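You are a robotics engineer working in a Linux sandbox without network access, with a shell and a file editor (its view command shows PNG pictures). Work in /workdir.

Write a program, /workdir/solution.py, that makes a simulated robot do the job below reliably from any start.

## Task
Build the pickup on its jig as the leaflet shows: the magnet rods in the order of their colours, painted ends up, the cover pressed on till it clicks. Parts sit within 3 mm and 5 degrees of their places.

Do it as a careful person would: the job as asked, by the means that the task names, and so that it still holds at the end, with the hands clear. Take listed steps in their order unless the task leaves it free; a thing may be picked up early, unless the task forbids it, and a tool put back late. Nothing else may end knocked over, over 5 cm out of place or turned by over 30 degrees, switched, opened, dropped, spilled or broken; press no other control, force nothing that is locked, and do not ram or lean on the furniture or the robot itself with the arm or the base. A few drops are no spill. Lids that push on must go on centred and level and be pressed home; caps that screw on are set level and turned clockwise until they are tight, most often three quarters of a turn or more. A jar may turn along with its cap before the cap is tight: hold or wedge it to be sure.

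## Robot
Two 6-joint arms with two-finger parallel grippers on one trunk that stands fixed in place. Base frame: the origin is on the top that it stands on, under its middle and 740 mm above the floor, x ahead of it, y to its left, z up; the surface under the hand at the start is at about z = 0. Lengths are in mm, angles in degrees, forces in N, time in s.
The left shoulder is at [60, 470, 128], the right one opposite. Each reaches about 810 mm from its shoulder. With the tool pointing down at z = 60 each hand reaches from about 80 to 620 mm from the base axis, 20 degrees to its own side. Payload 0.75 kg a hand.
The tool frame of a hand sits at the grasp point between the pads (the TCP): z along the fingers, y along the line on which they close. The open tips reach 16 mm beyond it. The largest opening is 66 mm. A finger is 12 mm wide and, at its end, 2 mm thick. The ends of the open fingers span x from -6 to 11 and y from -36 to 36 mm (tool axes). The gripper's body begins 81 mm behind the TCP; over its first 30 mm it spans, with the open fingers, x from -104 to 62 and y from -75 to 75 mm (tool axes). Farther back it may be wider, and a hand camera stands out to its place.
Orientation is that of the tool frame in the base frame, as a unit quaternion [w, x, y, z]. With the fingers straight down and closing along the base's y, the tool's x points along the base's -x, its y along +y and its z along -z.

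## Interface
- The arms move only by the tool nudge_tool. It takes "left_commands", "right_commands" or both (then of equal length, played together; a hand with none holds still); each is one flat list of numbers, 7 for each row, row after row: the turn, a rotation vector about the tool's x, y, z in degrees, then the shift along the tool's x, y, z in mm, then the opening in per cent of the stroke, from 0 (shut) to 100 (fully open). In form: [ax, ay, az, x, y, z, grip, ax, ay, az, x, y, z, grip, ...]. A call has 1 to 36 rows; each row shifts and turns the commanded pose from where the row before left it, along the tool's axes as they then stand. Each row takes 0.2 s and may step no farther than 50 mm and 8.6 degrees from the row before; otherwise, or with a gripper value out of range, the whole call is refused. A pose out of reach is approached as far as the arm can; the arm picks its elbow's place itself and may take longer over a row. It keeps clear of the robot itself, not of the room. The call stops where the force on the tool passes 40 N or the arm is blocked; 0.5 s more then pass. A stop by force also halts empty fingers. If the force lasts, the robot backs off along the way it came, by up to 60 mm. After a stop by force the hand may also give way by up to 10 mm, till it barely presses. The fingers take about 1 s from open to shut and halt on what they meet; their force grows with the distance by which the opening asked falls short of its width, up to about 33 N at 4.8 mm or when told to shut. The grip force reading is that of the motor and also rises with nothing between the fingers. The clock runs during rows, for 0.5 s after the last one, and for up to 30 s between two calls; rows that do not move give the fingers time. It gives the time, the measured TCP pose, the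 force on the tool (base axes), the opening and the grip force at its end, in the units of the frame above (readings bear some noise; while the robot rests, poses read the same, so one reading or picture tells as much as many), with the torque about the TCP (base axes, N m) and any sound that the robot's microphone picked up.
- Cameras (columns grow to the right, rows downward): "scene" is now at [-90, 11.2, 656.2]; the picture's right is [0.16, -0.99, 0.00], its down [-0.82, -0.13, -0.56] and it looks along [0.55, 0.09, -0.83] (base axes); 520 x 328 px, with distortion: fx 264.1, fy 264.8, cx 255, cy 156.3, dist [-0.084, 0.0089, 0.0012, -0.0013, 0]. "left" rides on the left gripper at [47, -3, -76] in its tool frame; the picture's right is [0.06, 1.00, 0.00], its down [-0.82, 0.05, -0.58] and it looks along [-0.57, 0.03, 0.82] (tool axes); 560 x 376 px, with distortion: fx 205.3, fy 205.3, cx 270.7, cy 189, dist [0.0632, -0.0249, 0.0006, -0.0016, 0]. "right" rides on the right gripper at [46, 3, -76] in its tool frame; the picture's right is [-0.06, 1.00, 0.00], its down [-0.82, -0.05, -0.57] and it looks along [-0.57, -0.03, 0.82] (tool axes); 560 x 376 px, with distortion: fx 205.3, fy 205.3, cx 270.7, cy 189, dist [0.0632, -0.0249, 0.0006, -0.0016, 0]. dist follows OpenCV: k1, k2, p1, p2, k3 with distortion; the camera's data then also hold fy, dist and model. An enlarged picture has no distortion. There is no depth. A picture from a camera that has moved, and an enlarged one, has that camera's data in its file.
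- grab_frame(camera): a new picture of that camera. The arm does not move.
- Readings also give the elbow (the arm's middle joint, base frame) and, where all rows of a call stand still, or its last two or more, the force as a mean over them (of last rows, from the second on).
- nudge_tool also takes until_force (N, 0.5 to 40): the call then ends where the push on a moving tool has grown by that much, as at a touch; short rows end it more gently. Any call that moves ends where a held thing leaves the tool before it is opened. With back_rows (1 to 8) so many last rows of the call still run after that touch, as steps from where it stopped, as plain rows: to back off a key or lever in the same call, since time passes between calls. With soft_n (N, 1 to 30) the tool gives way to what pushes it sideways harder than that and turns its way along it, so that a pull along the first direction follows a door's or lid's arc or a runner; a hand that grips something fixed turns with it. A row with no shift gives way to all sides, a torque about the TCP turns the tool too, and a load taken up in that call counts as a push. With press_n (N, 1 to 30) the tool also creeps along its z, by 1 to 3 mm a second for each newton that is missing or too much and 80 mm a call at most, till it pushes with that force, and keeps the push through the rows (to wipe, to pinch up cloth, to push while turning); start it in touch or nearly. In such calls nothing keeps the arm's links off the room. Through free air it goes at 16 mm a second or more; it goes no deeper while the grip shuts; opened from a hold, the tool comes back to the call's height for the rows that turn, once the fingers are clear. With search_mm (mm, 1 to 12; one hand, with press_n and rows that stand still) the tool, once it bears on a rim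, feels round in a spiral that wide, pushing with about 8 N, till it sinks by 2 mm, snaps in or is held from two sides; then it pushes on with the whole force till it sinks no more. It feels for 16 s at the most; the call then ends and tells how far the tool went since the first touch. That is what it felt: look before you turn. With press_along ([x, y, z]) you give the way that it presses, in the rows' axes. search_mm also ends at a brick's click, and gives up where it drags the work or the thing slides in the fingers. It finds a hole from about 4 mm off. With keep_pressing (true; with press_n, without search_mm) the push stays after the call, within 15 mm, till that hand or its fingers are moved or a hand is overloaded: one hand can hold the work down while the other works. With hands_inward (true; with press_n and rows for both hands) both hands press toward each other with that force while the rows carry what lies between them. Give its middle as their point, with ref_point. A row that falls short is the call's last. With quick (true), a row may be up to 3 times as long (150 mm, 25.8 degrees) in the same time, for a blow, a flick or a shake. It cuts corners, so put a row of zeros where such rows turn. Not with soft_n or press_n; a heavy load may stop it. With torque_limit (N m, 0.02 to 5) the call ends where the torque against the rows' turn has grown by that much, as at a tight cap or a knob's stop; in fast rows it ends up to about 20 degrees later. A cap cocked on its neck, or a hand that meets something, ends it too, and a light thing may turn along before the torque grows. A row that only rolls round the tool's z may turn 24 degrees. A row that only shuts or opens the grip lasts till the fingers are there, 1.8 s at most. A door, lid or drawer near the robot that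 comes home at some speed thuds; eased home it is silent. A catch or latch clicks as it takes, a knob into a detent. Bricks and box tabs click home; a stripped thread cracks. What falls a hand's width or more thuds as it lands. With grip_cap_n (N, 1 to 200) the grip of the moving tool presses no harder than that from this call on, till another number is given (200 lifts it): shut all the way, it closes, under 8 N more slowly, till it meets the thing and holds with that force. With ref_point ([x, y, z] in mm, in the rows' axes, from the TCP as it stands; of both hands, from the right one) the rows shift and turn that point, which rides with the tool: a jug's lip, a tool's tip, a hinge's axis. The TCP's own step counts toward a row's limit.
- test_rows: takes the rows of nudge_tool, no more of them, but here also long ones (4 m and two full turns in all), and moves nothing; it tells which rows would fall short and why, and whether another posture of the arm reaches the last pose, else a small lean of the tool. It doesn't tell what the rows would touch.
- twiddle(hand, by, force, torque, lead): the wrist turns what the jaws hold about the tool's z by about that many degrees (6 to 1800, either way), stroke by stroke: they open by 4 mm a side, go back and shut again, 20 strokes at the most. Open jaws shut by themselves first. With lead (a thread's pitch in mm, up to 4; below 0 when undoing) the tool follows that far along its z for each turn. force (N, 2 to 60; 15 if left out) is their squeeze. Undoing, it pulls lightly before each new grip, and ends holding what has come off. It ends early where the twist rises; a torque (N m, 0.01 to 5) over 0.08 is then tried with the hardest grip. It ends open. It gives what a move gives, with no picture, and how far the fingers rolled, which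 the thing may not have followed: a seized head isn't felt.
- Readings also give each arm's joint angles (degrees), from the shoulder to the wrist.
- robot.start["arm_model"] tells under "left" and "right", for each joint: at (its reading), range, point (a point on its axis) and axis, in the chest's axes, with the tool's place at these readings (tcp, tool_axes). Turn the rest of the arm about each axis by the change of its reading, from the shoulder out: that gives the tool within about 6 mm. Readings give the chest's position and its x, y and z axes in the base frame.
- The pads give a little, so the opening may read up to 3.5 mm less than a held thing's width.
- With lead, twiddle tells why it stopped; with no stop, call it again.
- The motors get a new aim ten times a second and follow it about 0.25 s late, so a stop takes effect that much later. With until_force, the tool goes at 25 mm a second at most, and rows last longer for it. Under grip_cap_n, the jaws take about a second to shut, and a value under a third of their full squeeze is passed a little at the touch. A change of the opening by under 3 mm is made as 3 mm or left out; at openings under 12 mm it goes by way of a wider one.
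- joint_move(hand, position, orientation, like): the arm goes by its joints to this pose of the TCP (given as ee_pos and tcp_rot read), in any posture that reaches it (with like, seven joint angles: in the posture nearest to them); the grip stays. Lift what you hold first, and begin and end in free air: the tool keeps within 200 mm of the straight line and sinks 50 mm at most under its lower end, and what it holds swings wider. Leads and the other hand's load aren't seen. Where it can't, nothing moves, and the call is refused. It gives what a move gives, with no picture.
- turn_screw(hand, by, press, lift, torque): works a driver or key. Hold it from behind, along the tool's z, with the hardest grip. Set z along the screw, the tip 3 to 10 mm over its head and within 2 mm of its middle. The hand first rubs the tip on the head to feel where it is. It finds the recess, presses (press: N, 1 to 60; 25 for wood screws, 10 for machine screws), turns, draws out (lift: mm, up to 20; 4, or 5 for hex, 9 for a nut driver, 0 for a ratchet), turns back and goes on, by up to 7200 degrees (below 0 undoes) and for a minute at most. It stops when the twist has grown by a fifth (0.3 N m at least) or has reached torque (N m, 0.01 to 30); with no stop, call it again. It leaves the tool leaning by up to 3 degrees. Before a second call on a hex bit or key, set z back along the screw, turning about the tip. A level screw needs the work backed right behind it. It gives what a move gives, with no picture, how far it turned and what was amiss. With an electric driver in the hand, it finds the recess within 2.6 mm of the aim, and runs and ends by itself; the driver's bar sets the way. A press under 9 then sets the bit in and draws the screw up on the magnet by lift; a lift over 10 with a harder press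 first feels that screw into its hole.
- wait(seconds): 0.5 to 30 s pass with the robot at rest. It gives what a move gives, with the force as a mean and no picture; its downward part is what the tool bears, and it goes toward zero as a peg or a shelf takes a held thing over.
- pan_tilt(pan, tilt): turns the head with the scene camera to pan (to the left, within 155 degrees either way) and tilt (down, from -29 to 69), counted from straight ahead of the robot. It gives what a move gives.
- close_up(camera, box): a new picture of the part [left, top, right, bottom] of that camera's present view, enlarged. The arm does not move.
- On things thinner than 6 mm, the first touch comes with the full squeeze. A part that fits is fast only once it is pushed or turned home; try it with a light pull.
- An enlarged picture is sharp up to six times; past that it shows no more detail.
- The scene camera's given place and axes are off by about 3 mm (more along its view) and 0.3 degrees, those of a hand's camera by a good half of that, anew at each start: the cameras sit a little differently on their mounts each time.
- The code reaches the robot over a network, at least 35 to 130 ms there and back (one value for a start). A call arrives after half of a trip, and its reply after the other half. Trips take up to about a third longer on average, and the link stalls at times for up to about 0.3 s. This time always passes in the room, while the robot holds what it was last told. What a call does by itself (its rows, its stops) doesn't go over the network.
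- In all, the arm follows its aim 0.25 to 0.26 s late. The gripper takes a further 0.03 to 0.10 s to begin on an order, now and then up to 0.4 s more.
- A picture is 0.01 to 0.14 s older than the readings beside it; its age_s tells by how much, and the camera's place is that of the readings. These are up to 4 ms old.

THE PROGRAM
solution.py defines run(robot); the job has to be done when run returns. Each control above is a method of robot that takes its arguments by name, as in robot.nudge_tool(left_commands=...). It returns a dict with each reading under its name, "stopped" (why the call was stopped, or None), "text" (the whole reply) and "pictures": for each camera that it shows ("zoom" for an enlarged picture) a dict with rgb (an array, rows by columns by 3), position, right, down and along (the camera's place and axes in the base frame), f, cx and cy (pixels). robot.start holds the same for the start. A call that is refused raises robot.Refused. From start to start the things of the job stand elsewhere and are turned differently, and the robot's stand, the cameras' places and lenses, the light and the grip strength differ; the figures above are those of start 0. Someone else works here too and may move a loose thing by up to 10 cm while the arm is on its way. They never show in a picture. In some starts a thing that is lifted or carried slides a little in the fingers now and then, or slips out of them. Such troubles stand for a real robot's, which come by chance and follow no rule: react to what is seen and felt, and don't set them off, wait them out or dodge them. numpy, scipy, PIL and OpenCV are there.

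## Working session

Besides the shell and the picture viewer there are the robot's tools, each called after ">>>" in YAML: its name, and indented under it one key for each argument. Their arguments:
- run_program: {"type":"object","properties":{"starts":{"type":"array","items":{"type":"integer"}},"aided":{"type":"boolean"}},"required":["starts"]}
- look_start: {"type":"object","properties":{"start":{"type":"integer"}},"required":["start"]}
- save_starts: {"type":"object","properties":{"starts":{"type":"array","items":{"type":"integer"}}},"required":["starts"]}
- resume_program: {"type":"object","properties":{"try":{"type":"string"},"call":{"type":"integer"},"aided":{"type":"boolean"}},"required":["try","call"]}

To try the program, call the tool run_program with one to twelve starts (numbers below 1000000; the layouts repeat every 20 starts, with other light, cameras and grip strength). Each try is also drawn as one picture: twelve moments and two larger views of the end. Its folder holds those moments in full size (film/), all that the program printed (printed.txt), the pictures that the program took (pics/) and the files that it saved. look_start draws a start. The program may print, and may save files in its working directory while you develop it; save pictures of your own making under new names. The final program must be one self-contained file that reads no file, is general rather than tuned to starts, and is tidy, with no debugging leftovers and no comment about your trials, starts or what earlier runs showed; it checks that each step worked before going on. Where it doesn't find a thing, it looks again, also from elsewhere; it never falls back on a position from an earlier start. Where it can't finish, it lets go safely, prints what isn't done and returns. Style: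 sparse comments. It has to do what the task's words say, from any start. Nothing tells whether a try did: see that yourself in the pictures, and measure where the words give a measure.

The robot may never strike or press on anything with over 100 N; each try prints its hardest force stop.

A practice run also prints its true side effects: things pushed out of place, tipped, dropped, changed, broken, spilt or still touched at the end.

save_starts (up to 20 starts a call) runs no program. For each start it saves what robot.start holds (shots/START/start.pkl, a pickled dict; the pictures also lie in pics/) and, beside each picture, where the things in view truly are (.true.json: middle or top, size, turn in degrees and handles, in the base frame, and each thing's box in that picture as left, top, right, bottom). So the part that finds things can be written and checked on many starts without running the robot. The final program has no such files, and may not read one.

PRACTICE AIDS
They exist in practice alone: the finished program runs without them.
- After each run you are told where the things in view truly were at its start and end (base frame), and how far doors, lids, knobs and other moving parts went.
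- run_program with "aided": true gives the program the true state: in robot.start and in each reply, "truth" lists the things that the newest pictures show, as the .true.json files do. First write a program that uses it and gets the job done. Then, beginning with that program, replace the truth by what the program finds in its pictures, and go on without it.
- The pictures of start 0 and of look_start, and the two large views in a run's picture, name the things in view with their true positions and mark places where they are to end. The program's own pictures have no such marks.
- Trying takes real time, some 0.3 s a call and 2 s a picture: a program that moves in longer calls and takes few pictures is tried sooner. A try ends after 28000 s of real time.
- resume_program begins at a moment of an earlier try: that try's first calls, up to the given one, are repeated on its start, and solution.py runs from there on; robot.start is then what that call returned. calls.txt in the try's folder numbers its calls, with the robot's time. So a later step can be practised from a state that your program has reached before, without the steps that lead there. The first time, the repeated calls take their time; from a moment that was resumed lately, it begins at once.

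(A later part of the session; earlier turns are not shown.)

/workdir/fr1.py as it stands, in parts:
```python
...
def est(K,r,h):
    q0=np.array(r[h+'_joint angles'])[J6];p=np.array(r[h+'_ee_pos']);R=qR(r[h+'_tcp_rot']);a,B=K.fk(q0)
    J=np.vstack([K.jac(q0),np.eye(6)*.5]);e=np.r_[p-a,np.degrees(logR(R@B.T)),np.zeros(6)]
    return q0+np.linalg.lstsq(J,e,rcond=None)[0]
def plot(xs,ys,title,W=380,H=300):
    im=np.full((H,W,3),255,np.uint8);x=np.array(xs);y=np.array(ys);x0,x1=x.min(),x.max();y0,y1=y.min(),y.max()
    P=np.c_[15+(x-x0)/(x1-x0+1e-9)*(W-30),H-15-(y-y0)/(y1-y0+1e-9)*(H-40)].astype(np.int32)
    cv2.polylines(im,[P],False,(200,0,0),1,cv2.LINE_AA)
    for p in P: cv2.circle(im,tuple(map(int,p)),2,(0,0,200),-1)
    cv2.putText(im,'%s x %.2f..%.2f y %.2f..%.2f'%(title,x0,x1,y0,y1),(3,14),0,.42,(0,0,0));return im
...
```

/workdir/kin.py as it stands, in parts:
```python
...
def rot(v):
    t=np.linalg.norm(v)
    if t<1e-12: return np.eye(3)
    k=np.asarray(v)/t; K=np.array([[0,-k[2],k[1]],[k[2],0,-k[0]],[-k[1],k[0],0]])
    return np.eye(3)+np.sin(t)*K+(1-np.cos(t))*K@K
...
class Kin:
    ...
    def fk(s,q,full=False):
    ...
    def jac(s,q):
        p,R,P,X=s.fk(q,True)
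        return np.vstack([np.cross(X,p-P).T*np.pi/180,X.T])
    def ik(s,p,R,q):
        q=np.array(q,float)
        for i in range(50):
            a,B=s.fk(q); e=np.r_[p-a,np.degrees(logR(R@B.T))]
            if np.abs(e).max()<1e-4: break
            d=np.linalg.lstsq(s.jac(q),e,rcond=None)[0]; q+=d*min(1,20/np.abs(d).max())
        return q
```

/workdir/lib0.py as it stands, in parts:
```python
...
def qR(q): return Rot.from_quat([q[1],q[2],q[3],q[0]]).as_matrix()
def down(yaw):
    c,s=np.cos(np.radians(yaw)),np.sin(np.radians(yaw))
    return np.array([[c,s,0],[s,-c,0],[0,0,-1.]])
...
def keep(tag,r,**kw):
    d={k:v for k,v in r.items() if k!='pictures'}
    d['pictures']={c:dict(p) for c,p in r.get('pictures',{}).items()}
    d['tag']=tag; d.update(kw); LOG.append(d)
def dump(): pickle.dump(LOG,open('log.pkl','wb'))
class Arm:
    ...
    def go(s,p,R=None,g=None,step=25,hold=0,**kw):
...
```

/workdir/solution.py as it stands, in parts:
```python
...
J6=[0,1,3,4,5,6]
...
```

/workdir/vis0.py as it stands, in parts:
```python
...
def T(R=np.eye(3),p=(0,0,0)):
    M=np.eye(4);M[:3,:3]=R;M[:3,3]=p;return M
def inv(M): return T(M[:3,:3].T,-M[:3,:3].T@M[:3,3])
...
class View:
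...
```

```bash
cd /workdir && cat > fr2.py <<'E'
from fr1 import *
L=pickle.load(open('runs/011_start12/log.pkl','rb'));K=Kin(L[0],'right')
cp=cR=None;n=0
for i,r in enumerate(L):
    if r['tag']=='d': cp,cR=K.fk(r['qc']);qc=r['qc']
    elif 'row' in r:
        v=r['row'];cp=cp+cR@v[3:];cR=cR@rot(np.radians(v[:3]));qc=K.ik(cp,cR,qc)
    else: continue
    q=est(K,r,'right');J=K.jac(q)
    F=np.array(r.get('right_mean force',r['right_contact_force']));Tq=np.array(r['right_wrist_torque'])
    if r['tag']=='d': q0=q;qc0=qc;p0=np.array(r['right_ee_pos']);Fo=F;To=Tq
    if i==3:
        A=J.copy();A[:3]*=180/np.pi/1000;print(np.linalg.inv(A.T).T)
    if np.abs(F-Fo).max()>2 or r['tag']=='d': print(i,r['tag'],'c',(qc-qc0)[[0,1,2,4]],'dp',np.array(r['right_ee_pos'])-p0,'dF',F-Fo,'dT',Tq-To, r['time_s'])
    Fo=F;To=Tq
E
python3 fr2.py
```

```text
4 d c [0. 0. 0. 0.] dp [0. 0. 0.] dF [0. 0. 0.] dT [0. 0. 0.] 14.7
20 d c [0. 0. 0. 0.] dp [0. 0. 0.] dF [0. 0. 0.] dT [0. 0. 0.] 39.5
23 a3 c [-0.01 -0.06  0.09 -0.04] dp [0.1 0.3 0.5] dF [2.03 7.51 1.54] dT [-0.16  0.1   0.02] 43.0
36 a3 c [-0.05 -0.31  0.5  -0.19] dp [0.1 0.5 0.7] dF [1.34 6.27 1.89] dT [ 0.    0.01 -0.01] 58.3
38 a3 c [-0.05 -0.35  0.56 -0.21] dp [0.1 0.3 0.6] dF [-0.51 -2.37 -1.1 ] dT [ 0.16 -0.05  0.02] 60.6
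43 a3 c [-0.05 -0.33  0.53 -0.2 ] dp [-0.2 -0.7  0.8] dF [-0.97 -4.8  -1.3 ] dT [ 0.15 -0.04 -0.01] 66.5
44 a3 c [-0.05 -0.31  0.5  -0.19] dp [-0.2 -0.7  0.9] dF [-0.56 -2.04 -0.53] dT [-0.04  0.    0.02] 67.7
45 a3 c [-0.04 -0.29  0.47 -0.18] dp [-0.2 -0.7  1. ] dF [0.95 5.1  1.7 ] dT [-0.17  0.08 -0.02] 68.9
52 a3 c [-0.02 -0.15  0.25 -0.1 ] dp [-0.3 -0.8  1.3] dF [-1.06 -5.07  0.  ] dT [-0.01  0.04  0.  ] 77.3
61 d c [0. 0. 0. 0.] dp [0. 0. 0.] dF [0. 0. 0.] dT [0. 0. 0.] 93.8
102 d c [0. 0. 0. 0.] dp [0. 0. 0.] dF [0. 0. 0.] dT [0. 0. 0.] 148.3
111 a5 c [-0.    0.06  0.16 -0.23] dp [0.2 1.4 0.3] dF [1.14 4.36 1.2 ] dT [-0.08  0.02 -0.02] 158.8
123 a5 c [-0.    0.14  0.34 -0.48] dp [0.1 1.3 0. ] dF [-1.01 -3.34 -1.22] dT [ 0.21 -0.04  0.02] 173.0
133 a5 c [-0.    0.06  0.16 -0.23] dp [0.1 0.8 0.5] dF [0.32 2.35 0.22] dT [-0.02 -0.04 -0.01] 184.8
135 a5 c [-0.    0.05  0.13 -0.18] dp [0.  0.5 0.6] dF [-1.68 -5.76 -1.2 ] dT [0.02 0.01 0.05] 187.1
141 a5 c [-0.    0.01  0.02 -0.03] dp [-0.1  1.   1.4] dF [1.68 5.83 1.68] dT [-0.18  0.05 -0.01] 194.2
143 d c [0. 0. 0. 0.] dp [0. 0. 0.] dF [0. 0. 0.] dT [0. 0. 0.] 202.6
156 a0 c [ 0.16 -0.06  0.11 -0.13] dp [ 0.6 -0.5  0.5] dF [-0.13 -2.05 -0.38] dT [0.16 0.09 0.02] 218.1
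165 a0 c [ 0.22 -0.09  0.15 -0.19] dp [ 0.2 -0.3  1. ] dF [-1.63 -6.02 -0.41] dT [ 0.   -0.02  0.04] 228.7
169 a0 c [ 0.17 -0.07  0.11 -0.14] dp [0.  0.3 1.3] dF [0.33 3.18 0.7 ] dT [-0.03 -0.05 -0.02] 233.4
172 a0 c [ 0.13 -0.05  0.09 -0.11] dp [0.1 0.4 1.2] dF [1.84 7.88 2.37] dT [-0.24 -0.05 -0.01] 237.0
173 a0 c [ 0.12 -0.05  0.08 -0.1 ] dp [0.  0.4 1.2] dF [-1.5  -5.84 -1.56] dT [ 0.11 -0.04  0.01] 238.1
184 d c [0. 0. 0. 0.] dp [0. 0. 0.] dF [0. 0. 0.] dT [0. 0. 0.] 257.3
188 a1 c [ 0.01  0.08 -0.13  0.17] dp [-0.1 -0.5 -0.1] dF [-1.66 -5.91 -1.06] dT [ 0.05  0.03 -0.03] 262.0
194 a1 c [ 0.03  0.2  -0.33  0.42] dp [-0.6 -2.7  1.1] dF [ -3.1  -11.28  -1.48] dT [-0.01 -0.01  0.02] 269.0
196 a1 c [ 0.04  0.24 -0.39  0.5 ] dp [-0.6 -2.   1.3] dF [1.02 5.01 1.6 ] dT [-0.11  0.03 -0.03] 271.4
208 a1 c [ 0.05  0.32 -0.52  0.67] dp [-0.5 -1.5  1.4] dF [-0.97 -4.81 -1.3 ] dT [ 0.17 -0.02 -0.03] 285.6
214 a1 c [ 0.03  0.2  -0.33  0.42] dp [-0.2 -1.1  1.6] dF [1.13 3.65 0.92] dT [-0.06 -0.01  0.  ] 292.7
221 a1 c [ 0.01  0.06 -0.1   0.13] dp [0.  0.3 0.1] dF [ 2.65 10.83  1.65] dT [-0.17 -0.03  0.  ] 300.9
```

```bash
cd /workdir && cat > fr2.py <<'E'
from fr1 import *
L=pickle.load(open('runs/011_start12/log.pkl','rb'));K=Kin(L[0],'right')
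cp=cR=None;n=0;D={}
for i,r in enumerate(L):
    if r['tag']=='d': cp,cR=K.fk(r['qc']);qc=r['qc']
    elif 'row' in r:
        v=r['row'];cp=cp+cR@v[3:];cR=cR@rot(np.radians(v[:3]));qc=K.ik(cp,cR,qc)
    else: continue
    q=est(K,r,'right');J=K.jac(q)
    F=np.array(r.get('right_mean force',r['right_contact_force']));Tq=np.array(r['right_wrist_torque'])
    tau=(J[:3].T*180/np.pi/1000)@F+J[3:].T@Tq
    if r['tag']=='d': q0=q;qc0=qc;continue
    D.setdefault(r['tag'],[]).append(np.r_[qc-qc0,q-q0,tau,F,Tq])
rows=[]
for t,A in D.items():
    if t=='zero':continue
    A=np.array(A);x=np.arange(len(A))
    rows.append(np.hstack([plot(x,A[:,k],t+' '+n,300,200) for k,n in ((6,'q1'),(12,'tau1'),(8,'q3'),(14,'tau3'),(10,'q5'),(21,'Tx'))]))
cv2.imwrite('pics/m.png',np.vstack(rows))
E
python3 fr2.py
```

```text
(no output)
```

View /workdir/pics/m.png

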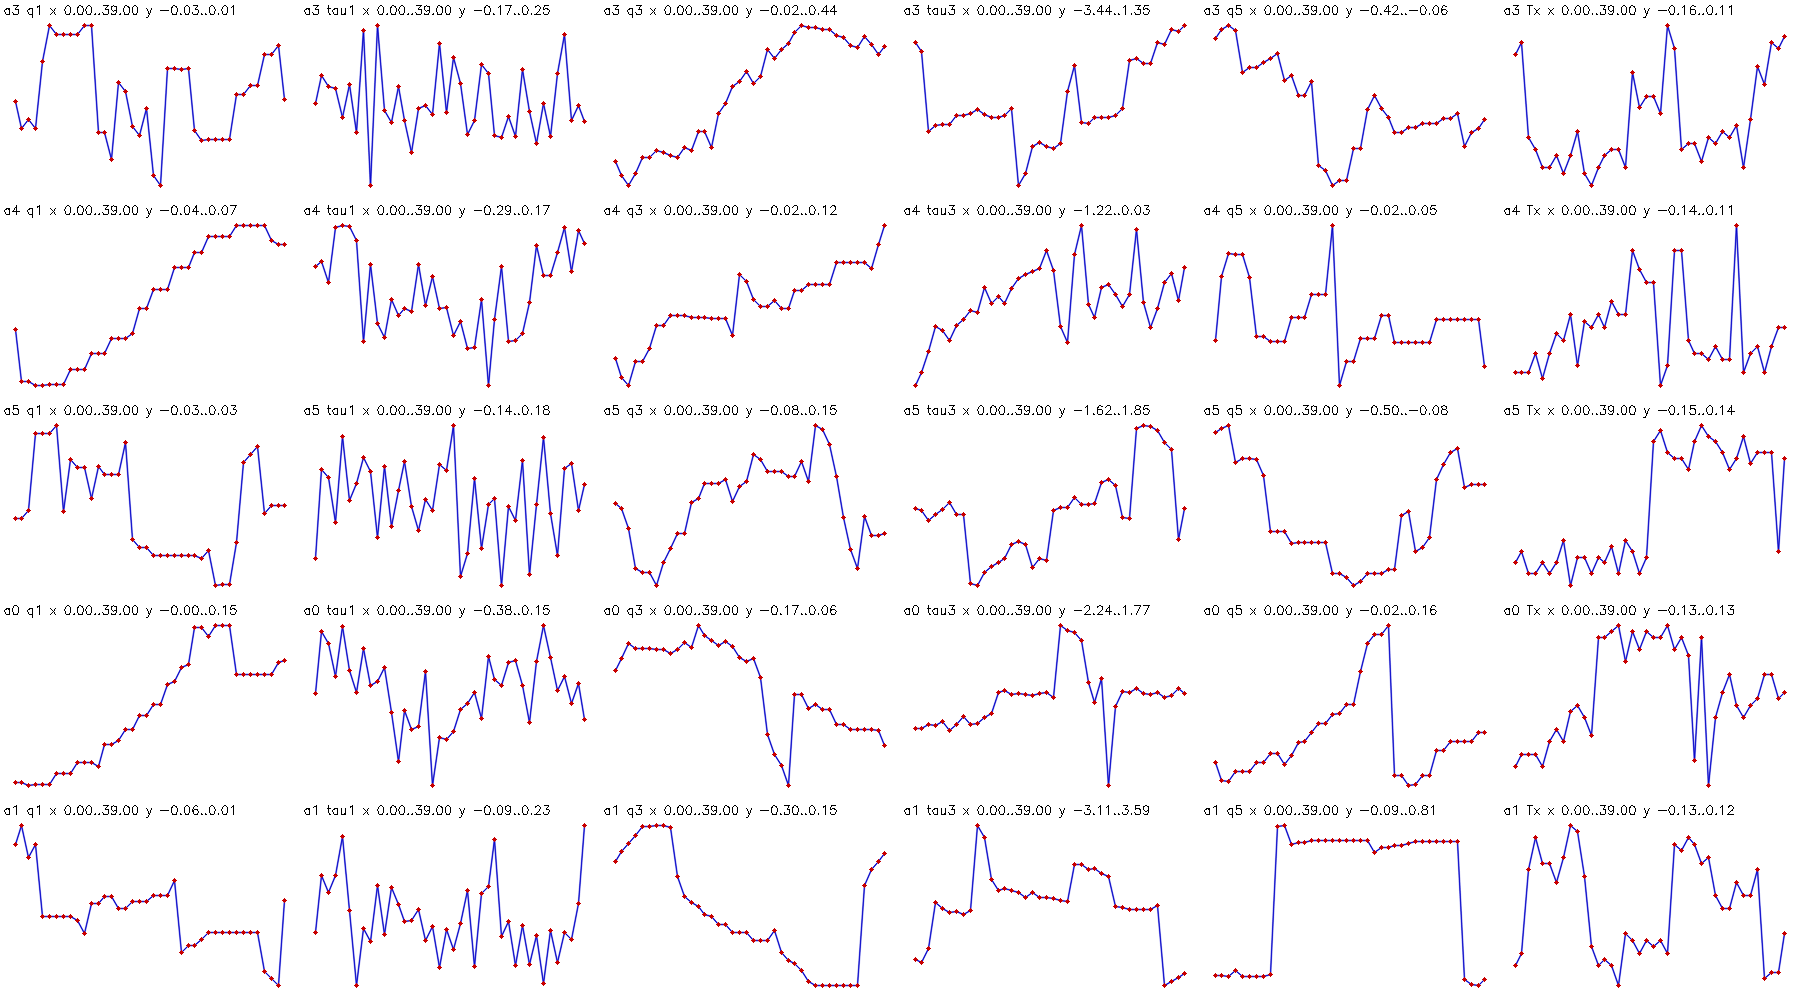

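```bash
cd /workdir && sed -n '/^def run_/,$p' runs/010_start12/solution.py && cat > fr3.py <<'E'
from fr1 import *
rows=[]
for run in ('010_start12',):
    L=pickle.load(open(f'runs/{run}/log.pkl','rb'));K=Kin(L[0],'right')
    for j in (0,1,2,4):
        R=[r for r in L if r['tag']=='r%d'%j];c=np.array([r['qc'] for r in R]);m=np.array([est(K,r,'right') for r in R])
        tau=[]
        for r,q in zip(R,m):
            J=K.jac(q);J[:3]*=180/np.pi/1000;A=np.linalg.inv(J.T)[:3,:3]
            tau.append(np.linalg.solve(A,np.array(r.get('right_mean force',r['right_contact_force']))))
        tau=-np.array(tau);x=np.arange(len(c));k=min(j,2)
        rows.append(np.hstack([plot(x,c[:,j]-c[0,j],'cmd j%d'%j,300,250),plot(x,m[:,j]-c[0,j],'q',300,250),plot(x,(c-m)[:,j],'cmd-q',300,250),plot(x,tau[:,0],'tau0',300,250),plot(x,tau[:,1],'tau1',300,250),plot(x,tau[:,2],'tau2',300,250)]))
cv2.imwrite('pics/m.png',np.vstack(rows))
E
python3 fr3.py
```

```text
def run_(robot):
    S=robot.start
    jig=np.array([t for t in S['truth']['things'] if 'jig' in t['name']][0]['centre']) if isinstance(S['truth'],dict) else np.array([t for t in S['truth'] if 'jig' in t['name']][0]['centre'])
    jig[2]=35
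    A={h:Arm(robot,h) for h in ('left','right')}
    keep('start',S)
    h,o,sg='right','left',-1
    a=A[h];K=Kin(S,h)
    A[o].go([260,-sg*240,240],down(180-sg*45))
    a.go(jig+[0,0,120],down(sg*90))
    a.go(jig+[0,0,70],hold=2)
    q0=K.ik(a.cp,a.cR,a.q[J6])
    def play(qs,tag):
        rows=[]
        for q in qs:
            p,R=K.fk(q)
            rows+=[*np.degrees(logR(a.cR.T@R)),*(a.cR.T@(p-a.cp)),100]
            a.cp,a.cR=p,R
        r=robot.nudge_tool(**{h+'_commands':[float(x) for x in rows]});a.read(r)
        keep(tag,r,qc=np.array(qs[-1]),hand=h)
    q=q0.copy()
    for j,st,n in ((0,.06,18),(1,.15,18),(2,.15,18),(4,.15,14)):
        for sg in (1,-1,-1):
            for k in range(n):
                q[j]+=sg*st;play([q],'r%d'%j)
    rng=np.random.default_rng(0)
    d=np.array([.35,.85,-.8,.4,.45,.45])
    for name,a0,a1,n,rep in (('dA',3,1,20,1),('dB',2,.5,30,1),('dC',1.6,.5,16,2),('dD',2.5,.8,12,1)):
        for t in range(6):
            play([q0+rng.uniform(-1,1,size=6)*1.3]*2,'pre')
            qs=[q0]
            for k in range(n): qs+=[q0+(-1)**k*d*(a0+(a1-a0)*k/(n-1))]*rep
            play(qs+[q0,q0],name)
    dump()
```

View /workdir/pics/m.png

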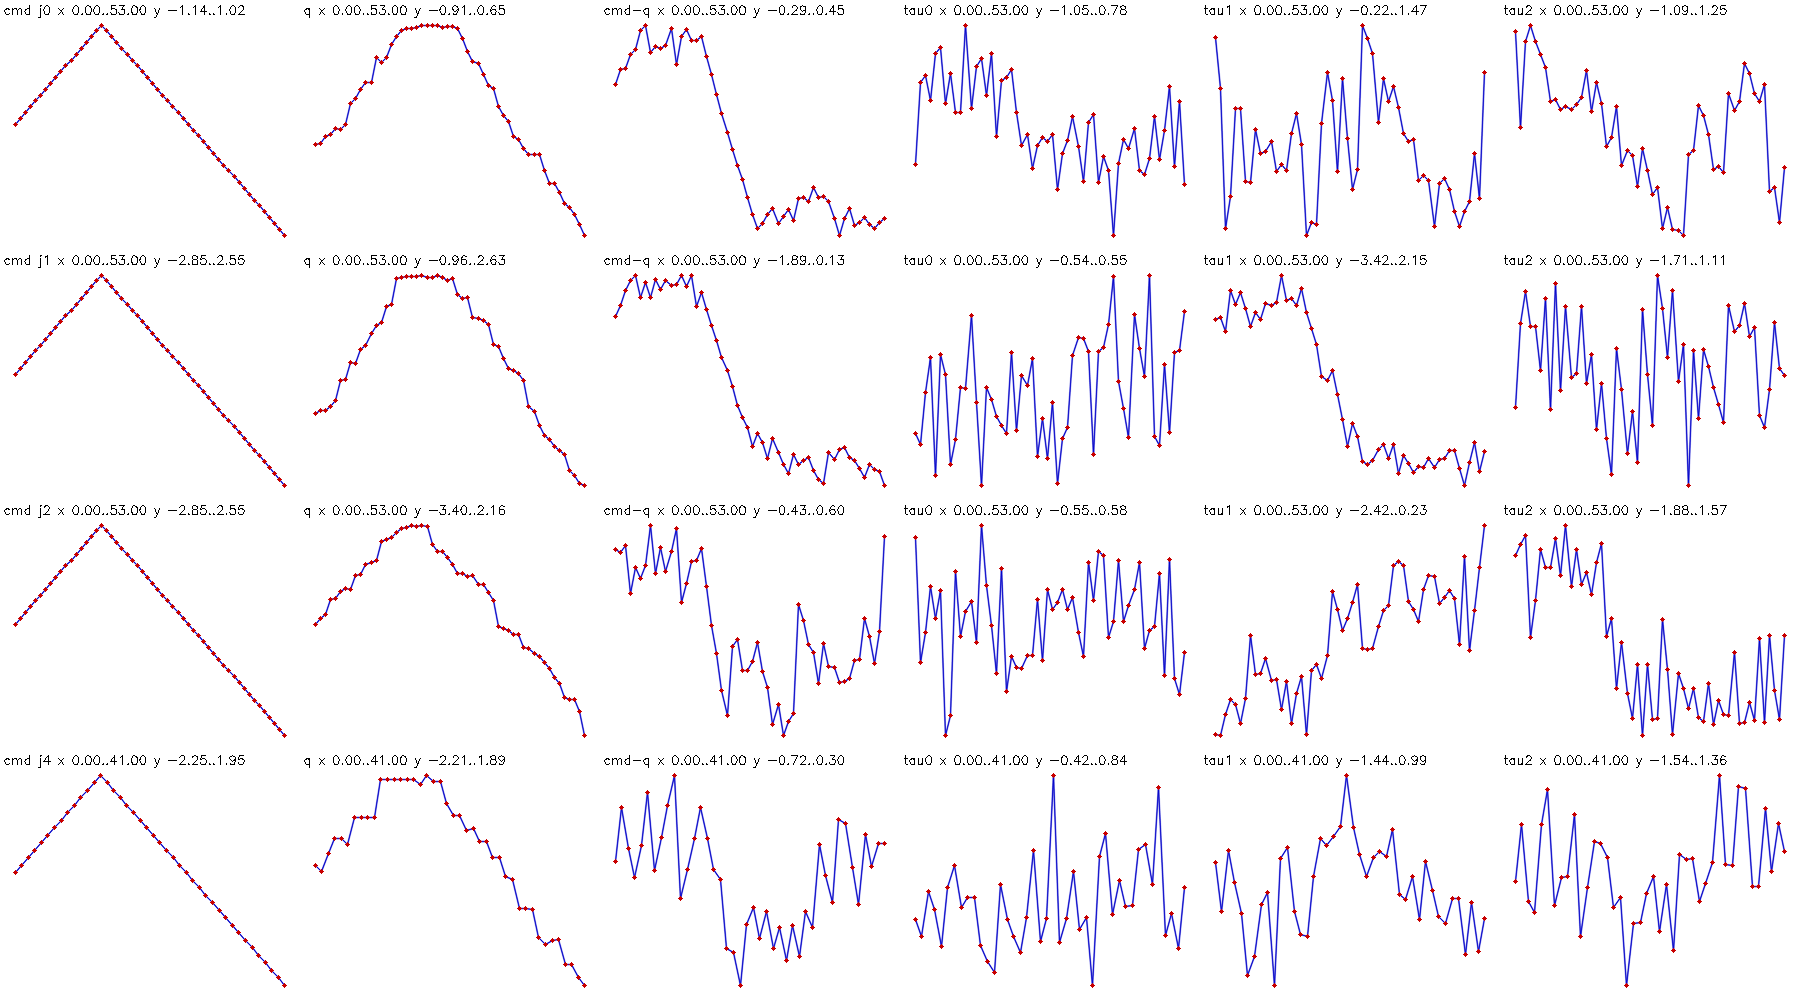

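```bash
cd /workdir && cat lib0.py kin_body.txt - > solution.py <<'E'
def run(robot):
    try: run_(robot)
    finally: dump()
def run_(robot):
    S=robot.start
    jig=np.array([t for t in S['truth']['things'] if 'jig' in t['name']][0]['centre']) if isinstance(S['truth'],dict) else np.array([t for t in S['truth'] if 'jig' in t['name']][0]['centre'])
    jig[2]=35
    A={h:Arm(robot,h) for h in ('left','right')}
    keep('start',S)
    h,o,sg='right','left',-1
    a=A[h];K=Kin(S,h)
    A[o].go([260,-sg*240,240],down(180-sg*45))
    a.go(jig+[0,0,120],down(sg*90))
    a.go(jig+[0,0,70],hold=2)
    q0=K.ik(a.cp,a.cR,a.q[J6])
    def play(q,tag):
        p,R=K.fk(q);x=Rot.from_matrix(R).as_quat()
        r=robot.joint_move(hand=h,position=[float(v) for v in p],orientation=[float(v) for v in x[[3,0,1,2]]],like=[float(v) for v in np.insert(q,2,0)])
        keep(tag,r,qc=np.array(q),hand=h);return r
    q=q0.copy()
    print(play(q,'first')['text'])
    for k in range(3): keep('zero',robot.nudge_tool(right_commands=[0,0,0,0,0,0,100]*3),qc=q.copy())
    for j,st,n in ((0,.06,12),(1,.15,16),(2,.08,16),(4,.08,14)):
        for sg in (1,-1,-1,1):
            for k in range(n):
                q[j]+=sg*st;r=play(q,'r%d'%j)
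    print(r['text'])
E
```

```text
(no output)
```

>>> run_program:
  starts: [12]
  aided: true

```text
start 12: the program ran to its end; ended at 193 s after 239 calls; force stops 0; side effects: none; picture: runs/012_start12/film.png
truly, at the start (base frame, mm): copper base plate middle [130.0, 160.0, 19.0], turned -90.0 degrees; wound bobbin middle [301.0, 49.0, 17.0], turned -152.0 degrees; short magnet rod middle [250.0, -232.0, 18.0], turned -71.0 degrees; medium magnet rod middle [180.0, -95.0, 19.0], turned 110.0 degrees; long magnet rod middle [200.0, -130.0, 20.0], turned -90.0 degrees; white pickup cover middle [295.0, 131.0, 16.0], turned 127.0 degrees; pickup leaflet middle [464.0, -2.0, 133.0], turned -89.0 degrees; pickup jig middle [175.0, -10.0, 26.0], turned -90.0 degrees; brown parts board middle [195.0, -10.0, 9.0], turned -90.0 degrees
truly, at the end (base frame, mm): copper base plate middle [130.0, 160.0, 19.0], turned -90.0 degrees; wound bobbin middle [301.0, 49.0, 17.0], turned -152.0 degrees; short magnet rod middle [250.0, -232.0, 18.0], turned -71.0 degrees; medium magnet rod middle [180.0, -95.0, 19.0], turned 110.0 degrees; long magnet rod middle [200.0, -130.0, 20.0], turned -90.0 degrees; white pickup cover middle [295.0, 131.0, 16.0], turned 127.0 degrees; pickup jig middle [175.0, -10.0, 26.0], turned -90.0 degrees; brown parts board middle [195.0, -10.0, 9.0], turned -90.0 degrees; pickup leaflet middle [464.0, -2.0, 133.0], turned -89.0 degrees
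time_s: 8.3
left_ee_pos: [258.3, 240.3, 238.8]
left_tcp_rot: [-0.003, -0.379, 0.926, -0.002]
left_contact_force: [4.6, -6.3, 2.7]
left_wrist_torque: [0.07, -0.01, -0.09]
left_finger_gap: 66.0
left_grip_force: 0.2
left_joint angles: [48.9, -10.6, 0.0, 99.8, 0.5, 90.7, 93.3]
left_elbow: [61.9, 468.1, 433.9]
right_ee_pos: [177.0, -11.5, 101.1]
right_tcp_rot: [-0.001, -0.705, 0.709, -0.004]
right_contact_force: [1.6, 1.8, 4.1]
right_wrist_torque: [-0.11, -0.04, -0.03]
right_finger_gap: 66.0
right_grip_force: 0.1
right_joint angles: [75.8, 25.6, 0.0, 78.3, -0.3, 76.5, -13.8]
right_elbow: [105.0, -292.0, 373.1]
chest position: [0.0, 0.0, 127.8]
chest axes: [[1.0, 0.0, 0.0], [0.0, 1.0, 0.0], [0.0, 0.0, 1.0]]
head pan, tilt: [-10.7, 65.9]
time_s: 192.7
left_ee_pos: [257.7, 242.2, 239.6]
left_tcp_rot: [-0.003, -0.381, 0.925, -0.004]
left_contact_force: [-0.1, -0.2, 0.7]
left_wrist_torque: [0.03, -0.02, -0.01]
left_finger_gap: 66.0
left_grip_force: 0.0
left_joint angles: [48.7, -11.1, 0.0, 100.1, 0.5, 90.7, 93.5]
left_elbow: [60.0, 470.1, 433.8]
right_ee_pos: [174.9, -12.0, 94.7]
right_tcp_rot: [-0.01, -0.707, 0.708, -0.005]
right_contact_force: [1.9, 6.9, 1.2]
right_wrist_torque: [-0.11, 0.01, 0.03]
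right_finger_gap: 66.0
right_grip_force: 0.0
right_joint angles: [75.9, 26.3, 0.0, 78.4, 0.1, 76.6, -14.1]
right_elbow: [104.9, -289.1, 371.0]
chest position: [0.0, 0.0, 127.8]
chest axes: [[1.0, 0.0, 0.0], [0.0, 1.0, 0.0], [0.0, 0.0, 1.0]]
head pan, tilt: [-10.7, 65.9]
```

```bash
cd /workdir && sed -i "s/010_start12/012_start12/" fr3.py && sed -i "s/plot(x,(c-m)\[:,j\],'cmd-q',300,250)/plot(x,m[:,2 if j!=2 else 4],'other',300,250)/" fr3.py && python3 fr3.py
```

```text
(no output)
```

View /workdir/pics/m.png

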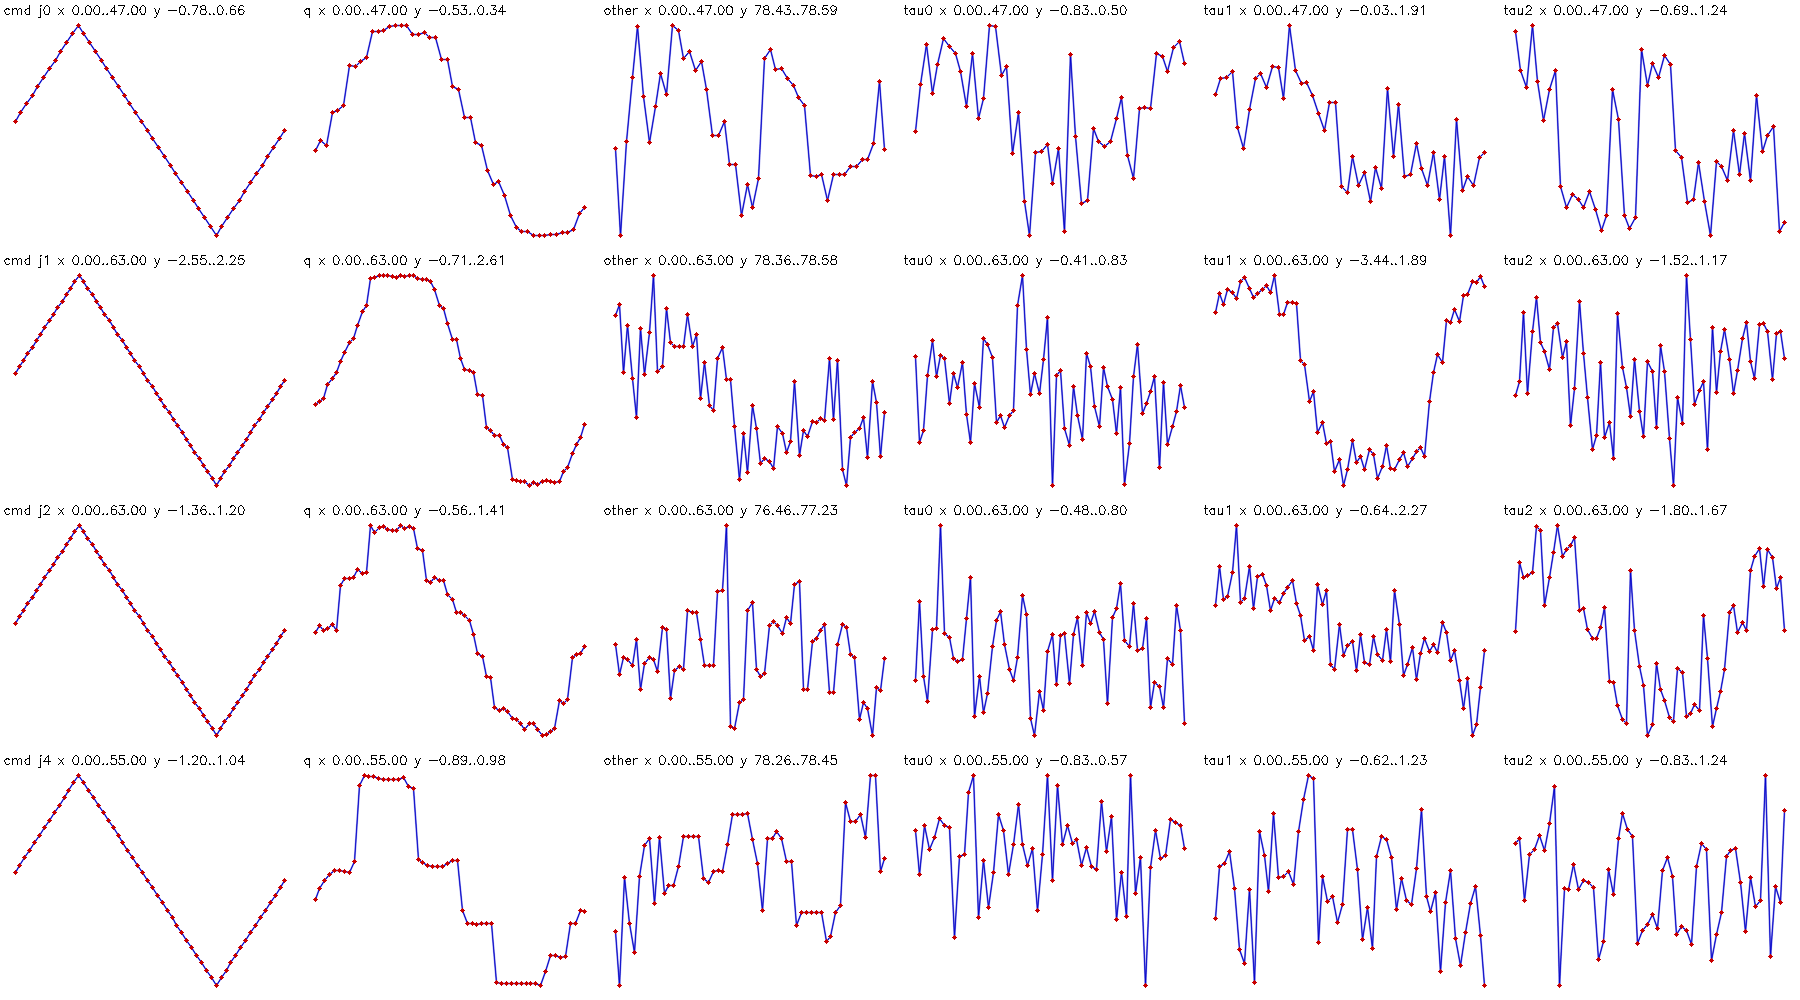

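```bash
cd /workdir && cat > fr4.py <<'E'
from fr1 import *
rows=[]
for run in ('012_start12','010_start12','010_start11','010_start0','010_start10'):
    try: L=pickle.load(open(f'runs/{run}/log.pkl','rb'))
    except Exception as e: continue
    K=Kin(L[0],'right');ims=[]
    for tag in ('r1','r0'):
        R=[r for r in L if r['tag']==tag];m=np.array([est(K,r,'right') for r in R]);x=np.arange(len(m))
        tip=np.array([np.array(r['right_ee_pos'])+qR(r['right_tcp_rot'])[:,2]*26 for r in R])
        _,_,P,X=K.fk(m[0],True);d=tip-P[1];rho=np.linalg.norm(d,axis=1)
        ims+=[plot(x,rho-rho[0],tag+' rho',300,200),plot(x,d@X[1]-d[0]@X[1],'tang',300,200),plot(x,m[:,4],'q5',300,200)]
    rows.append(np.hstack(ims))
cv2.imwrite('pics/m.png',np.vstack(rows))
E
python3 fr4.py
```

```text
(no output)
```

View /workdir/pics/m.png

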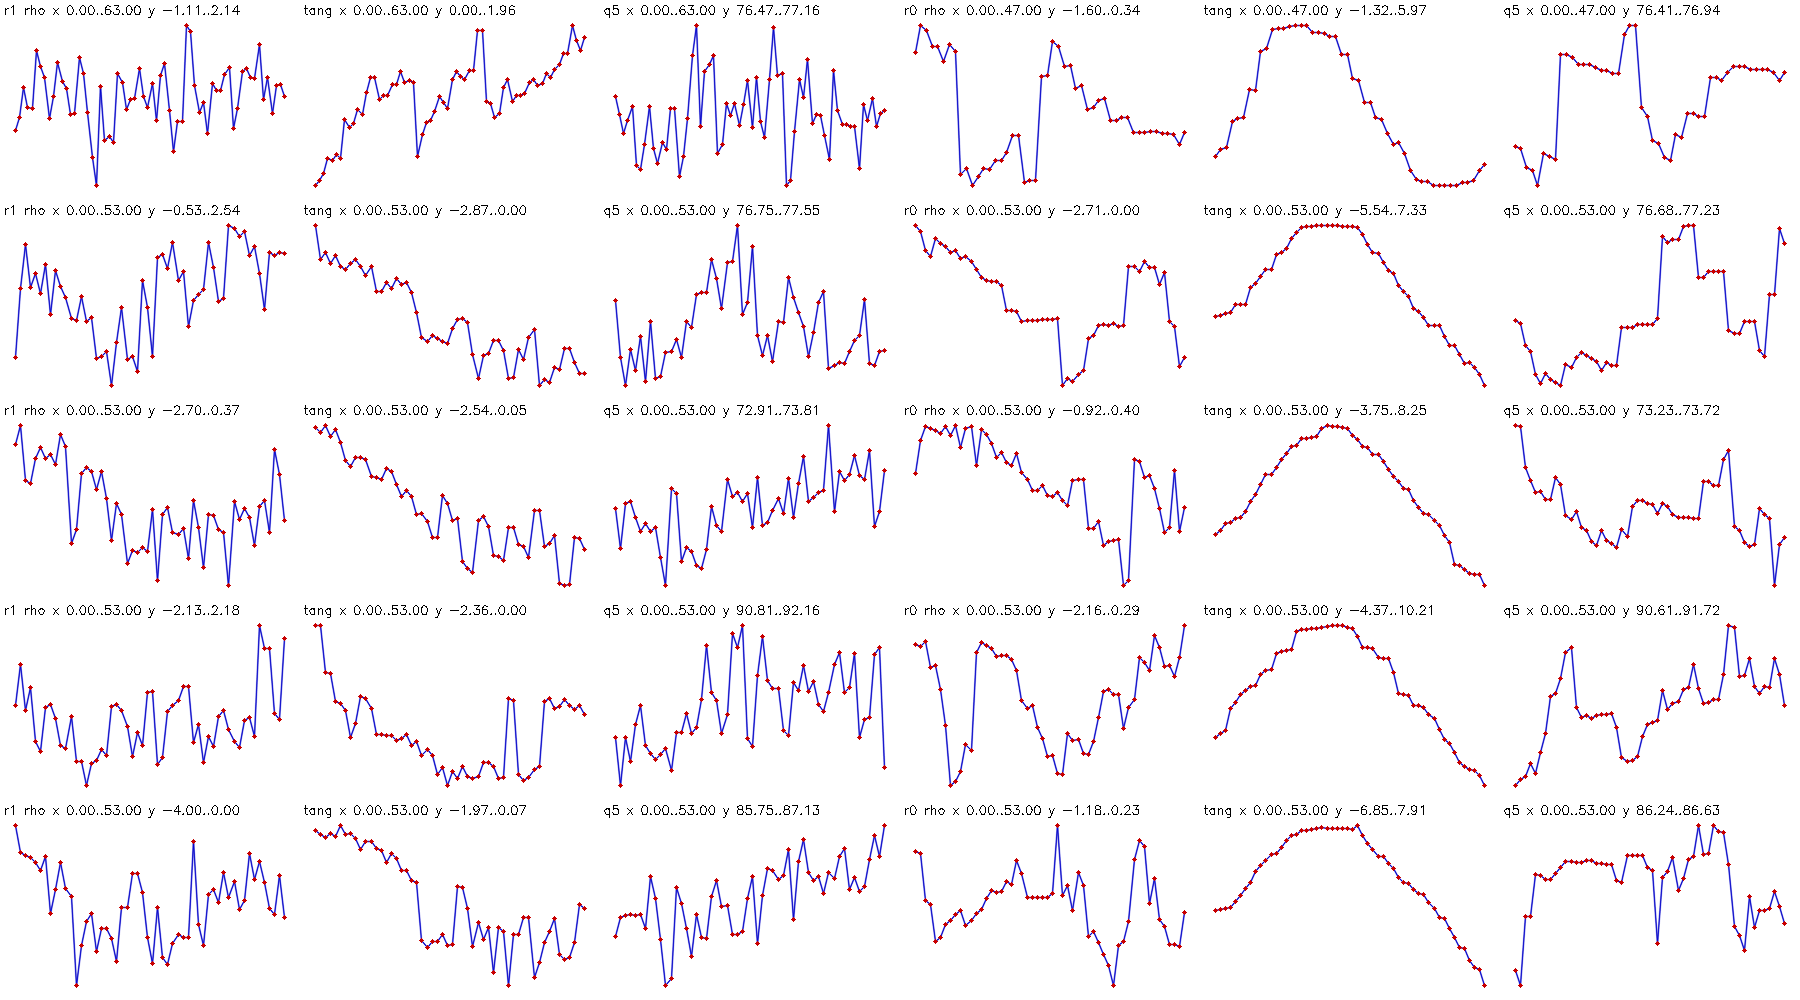

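```bash
cd /workdir
cat runs/006_start0/pics/074_zoom.json; cat runs/007_start0/pics/006_zoom.json; cat runs/007_start0/pics/005_left.json; python3 - <<'E'
import cv2,numpy as np
a=cv2.imread('runs/006_start0/pics/073_left.png');b=cv2.imread('runs/007_start0/pics/005_left.png')
f=lambda x:cv2.resize((255*(x/255.)**.55).astype(np.uint8),None,fx=1.7,fy=1.7,interpolation=cv2.INTER_CUBIC)
c=cv2.imread('runs/006_start0/pics/074_zoom.png');d=cv2.imread('runs/007_start0/pics/054_zoom.png')
cv2.imwrite('pics/m.png',np.vstack([np.hstack([f(a),f(b)]),np.hstack([f(c),f(d)])]))
E
```

```text
{"position": [274.9, 85.3, 168.3], "right": [0.9983, 0.0591, 0.006], "down": [0.0448, -0.8149, 0.5778], "along": [0.0391, -0.5766, -0.8161], "f": 1238.5, "cx": 245.0, "cy": 415.7, "age_s": 0.033}{"position": [276.6, 85.2, 157.6], "right": [0.9975, 0.0708, 0.0063], "down": [0.0541, -0.8144, 0.5777], "along": [0.046, -0.5759, -0.8162], "f": 521.5, "cx": 301.4, "cy": 325.6, "age_s": 0.042}{"position": [276.6, 85.2, 157.6], "right": [0.9975, 0.0709, 0.0063], "down": [0.0541, -0.8144, 0.5778], "along": [0.0461, -0.576, -0.8162], "f": 205.3, "cx": 270.7, "cy": 189.0, "fy": 205.3, "dist": [0.0632, -0.0249, 0.0006, -0.0016, 0], "model": "radial", "age_s": 0.012}
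```

View /workdir/pics/m.png

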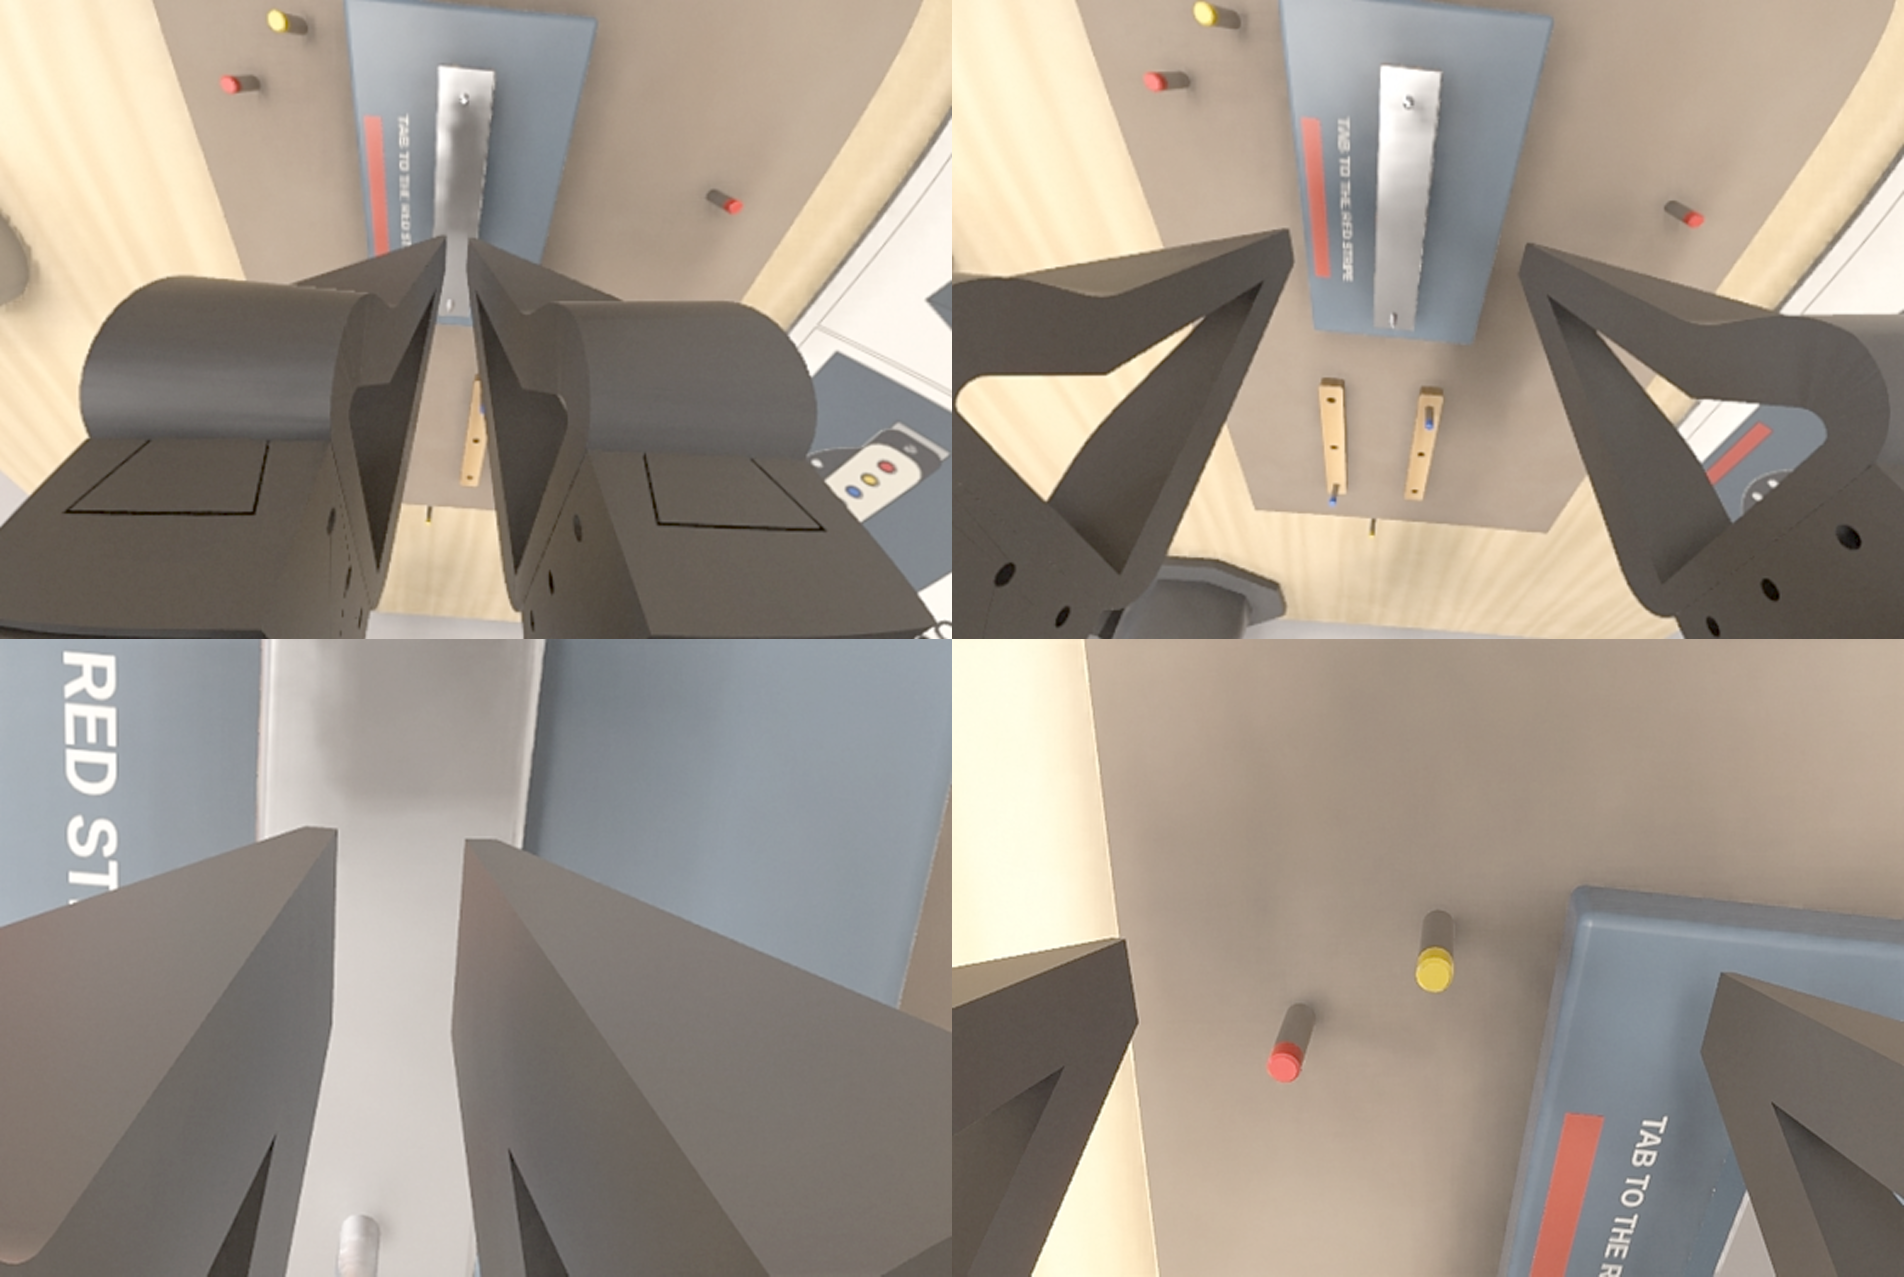

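```bash
cd /workdir && cat > fing.py <<'E'
from vis0 import *
import json
from lib0 import qR
L=pickle.load(open('runs/007_start0/log.pkl','rb'))
S=pickle.load(open('shots/0/start.pkl','rb'))
for h in ('left','right'):
  Ms=[]
  for s in range(20):
    S=pickle.load(open(f'shots/{s}/start.pkl','rb'));v=View(S['pictures'][h]);M=inv(T(qR(S[h+'_tcp_rot']),S[h+'_ee_pos']))@v.cam;Ms.append(M[:3].ravel())
  Ms=np.array(Ms);print(h,np.round(Ms.mean(0),4),np.round(Ms.std(0),4))
S=pickle.load(open('shots/0/start.pkl','rb'));v=View(S['pictures']['left']);M=inv(T(qR(S['left_tcp_rot']),S['left_ee_pos']))@v.cam
def ray(js,uv):
    p=json.load(open(js));x=(np.array(uv,float)-[p['cx'],p['cy']])/p['f']
    if 'dist' in p: x=cv2.undistortPoints(np.array([[uv]],float),np.array([[p['f'],0,p['cx']],[0,p['fy'],p['cy']],[0,0,1]]),np.array(p['dist']))[0,0]
    return M[:3,:3]@np.r_[x,1]
def tri(js,a,b,gap):
    ra,rb=ray(js,a),ray(js,b);t=np.linalg.lstsq(np.c_[-ra,rb],[0,gap,0],rcond=None)[0]
    return M[:3,3]+t[0]*ra,M[:3,3]+t[1]*rb
z='runs/007_start0/pics/054_zoom.json';c='runs/006_start0/pics/074_zoom.json'
print(tri(z,(101.8,177),(452.4,195.9),66),tri(z,(109.4,224.7),(441.2,242.9),66))
print(tri(c,(198.2,111.8),(274.1,118.2),6.1),tri(c,(194.7,227),(265.9,232.9),6.1))
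o='runs/007_start0/pics/005_left.json';n='runs/006_start0/pics/073_left.json'
k=1.7
print('backbase',tri(o,((1150-952)/k,570/k),((1627-952)/k,590/k),66),tri(n,(379/k,598/k),(510/k,603/k),6.1))
print('notch',tri(o,((1100-952)/k,296/k),((1700-952)/k,324/k),66))
print('hollow',tri(o,((1263-952)/k,282/k),((1547-952)/k,295/k),66))
E
python3 fing.py
```

```text
left [  0.06  -0.82  -0.57  46.42   1.     0.05   0.03  -2.82   0.    -0.58   0.82 -76.49] [0.   0.   0.   0.36 0.   0.   0.   0.44 0.   0.   0.   0.17]
right [ -0.06  -0.82  -0.57  46.55   1.    -0.05  -0.03   2.61  -0.    -0.58   0.82 -76.35] [0.   0.   0.   0.69 0.   0.   0.   0.88 0.   0.   0.   0.15]
(array([  9.6 , -34.69,  17.33]), array([ 9.81, 31.31, 17.41])) (array([ -0.07, -34.53,  17.28]), array([-0.1 , 31.47, 17.26]))
(array([ 9.29, -4.72, 18.69]), array([ 9.14,  1.37, 18.63])) (array([-1.21, -4.64, 19.33]), array([-1.36,  1.46, 19.25]))
backbase (array([-11.44, -35.32, -55.36]), array([-11.82,  30.66, -56.41])) (array([ 26.27,  -5.78, -70.05]), array([ 26.25,   0.32, -70.14]))
notch (array([ 24.66, -35.14, -43.29]), array([ 24.85,  30.86, -43.17]))
hollow (array([  5.47, -34.88,  -5.08]), array([ 5.86, 31.11, -4.86]))
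```

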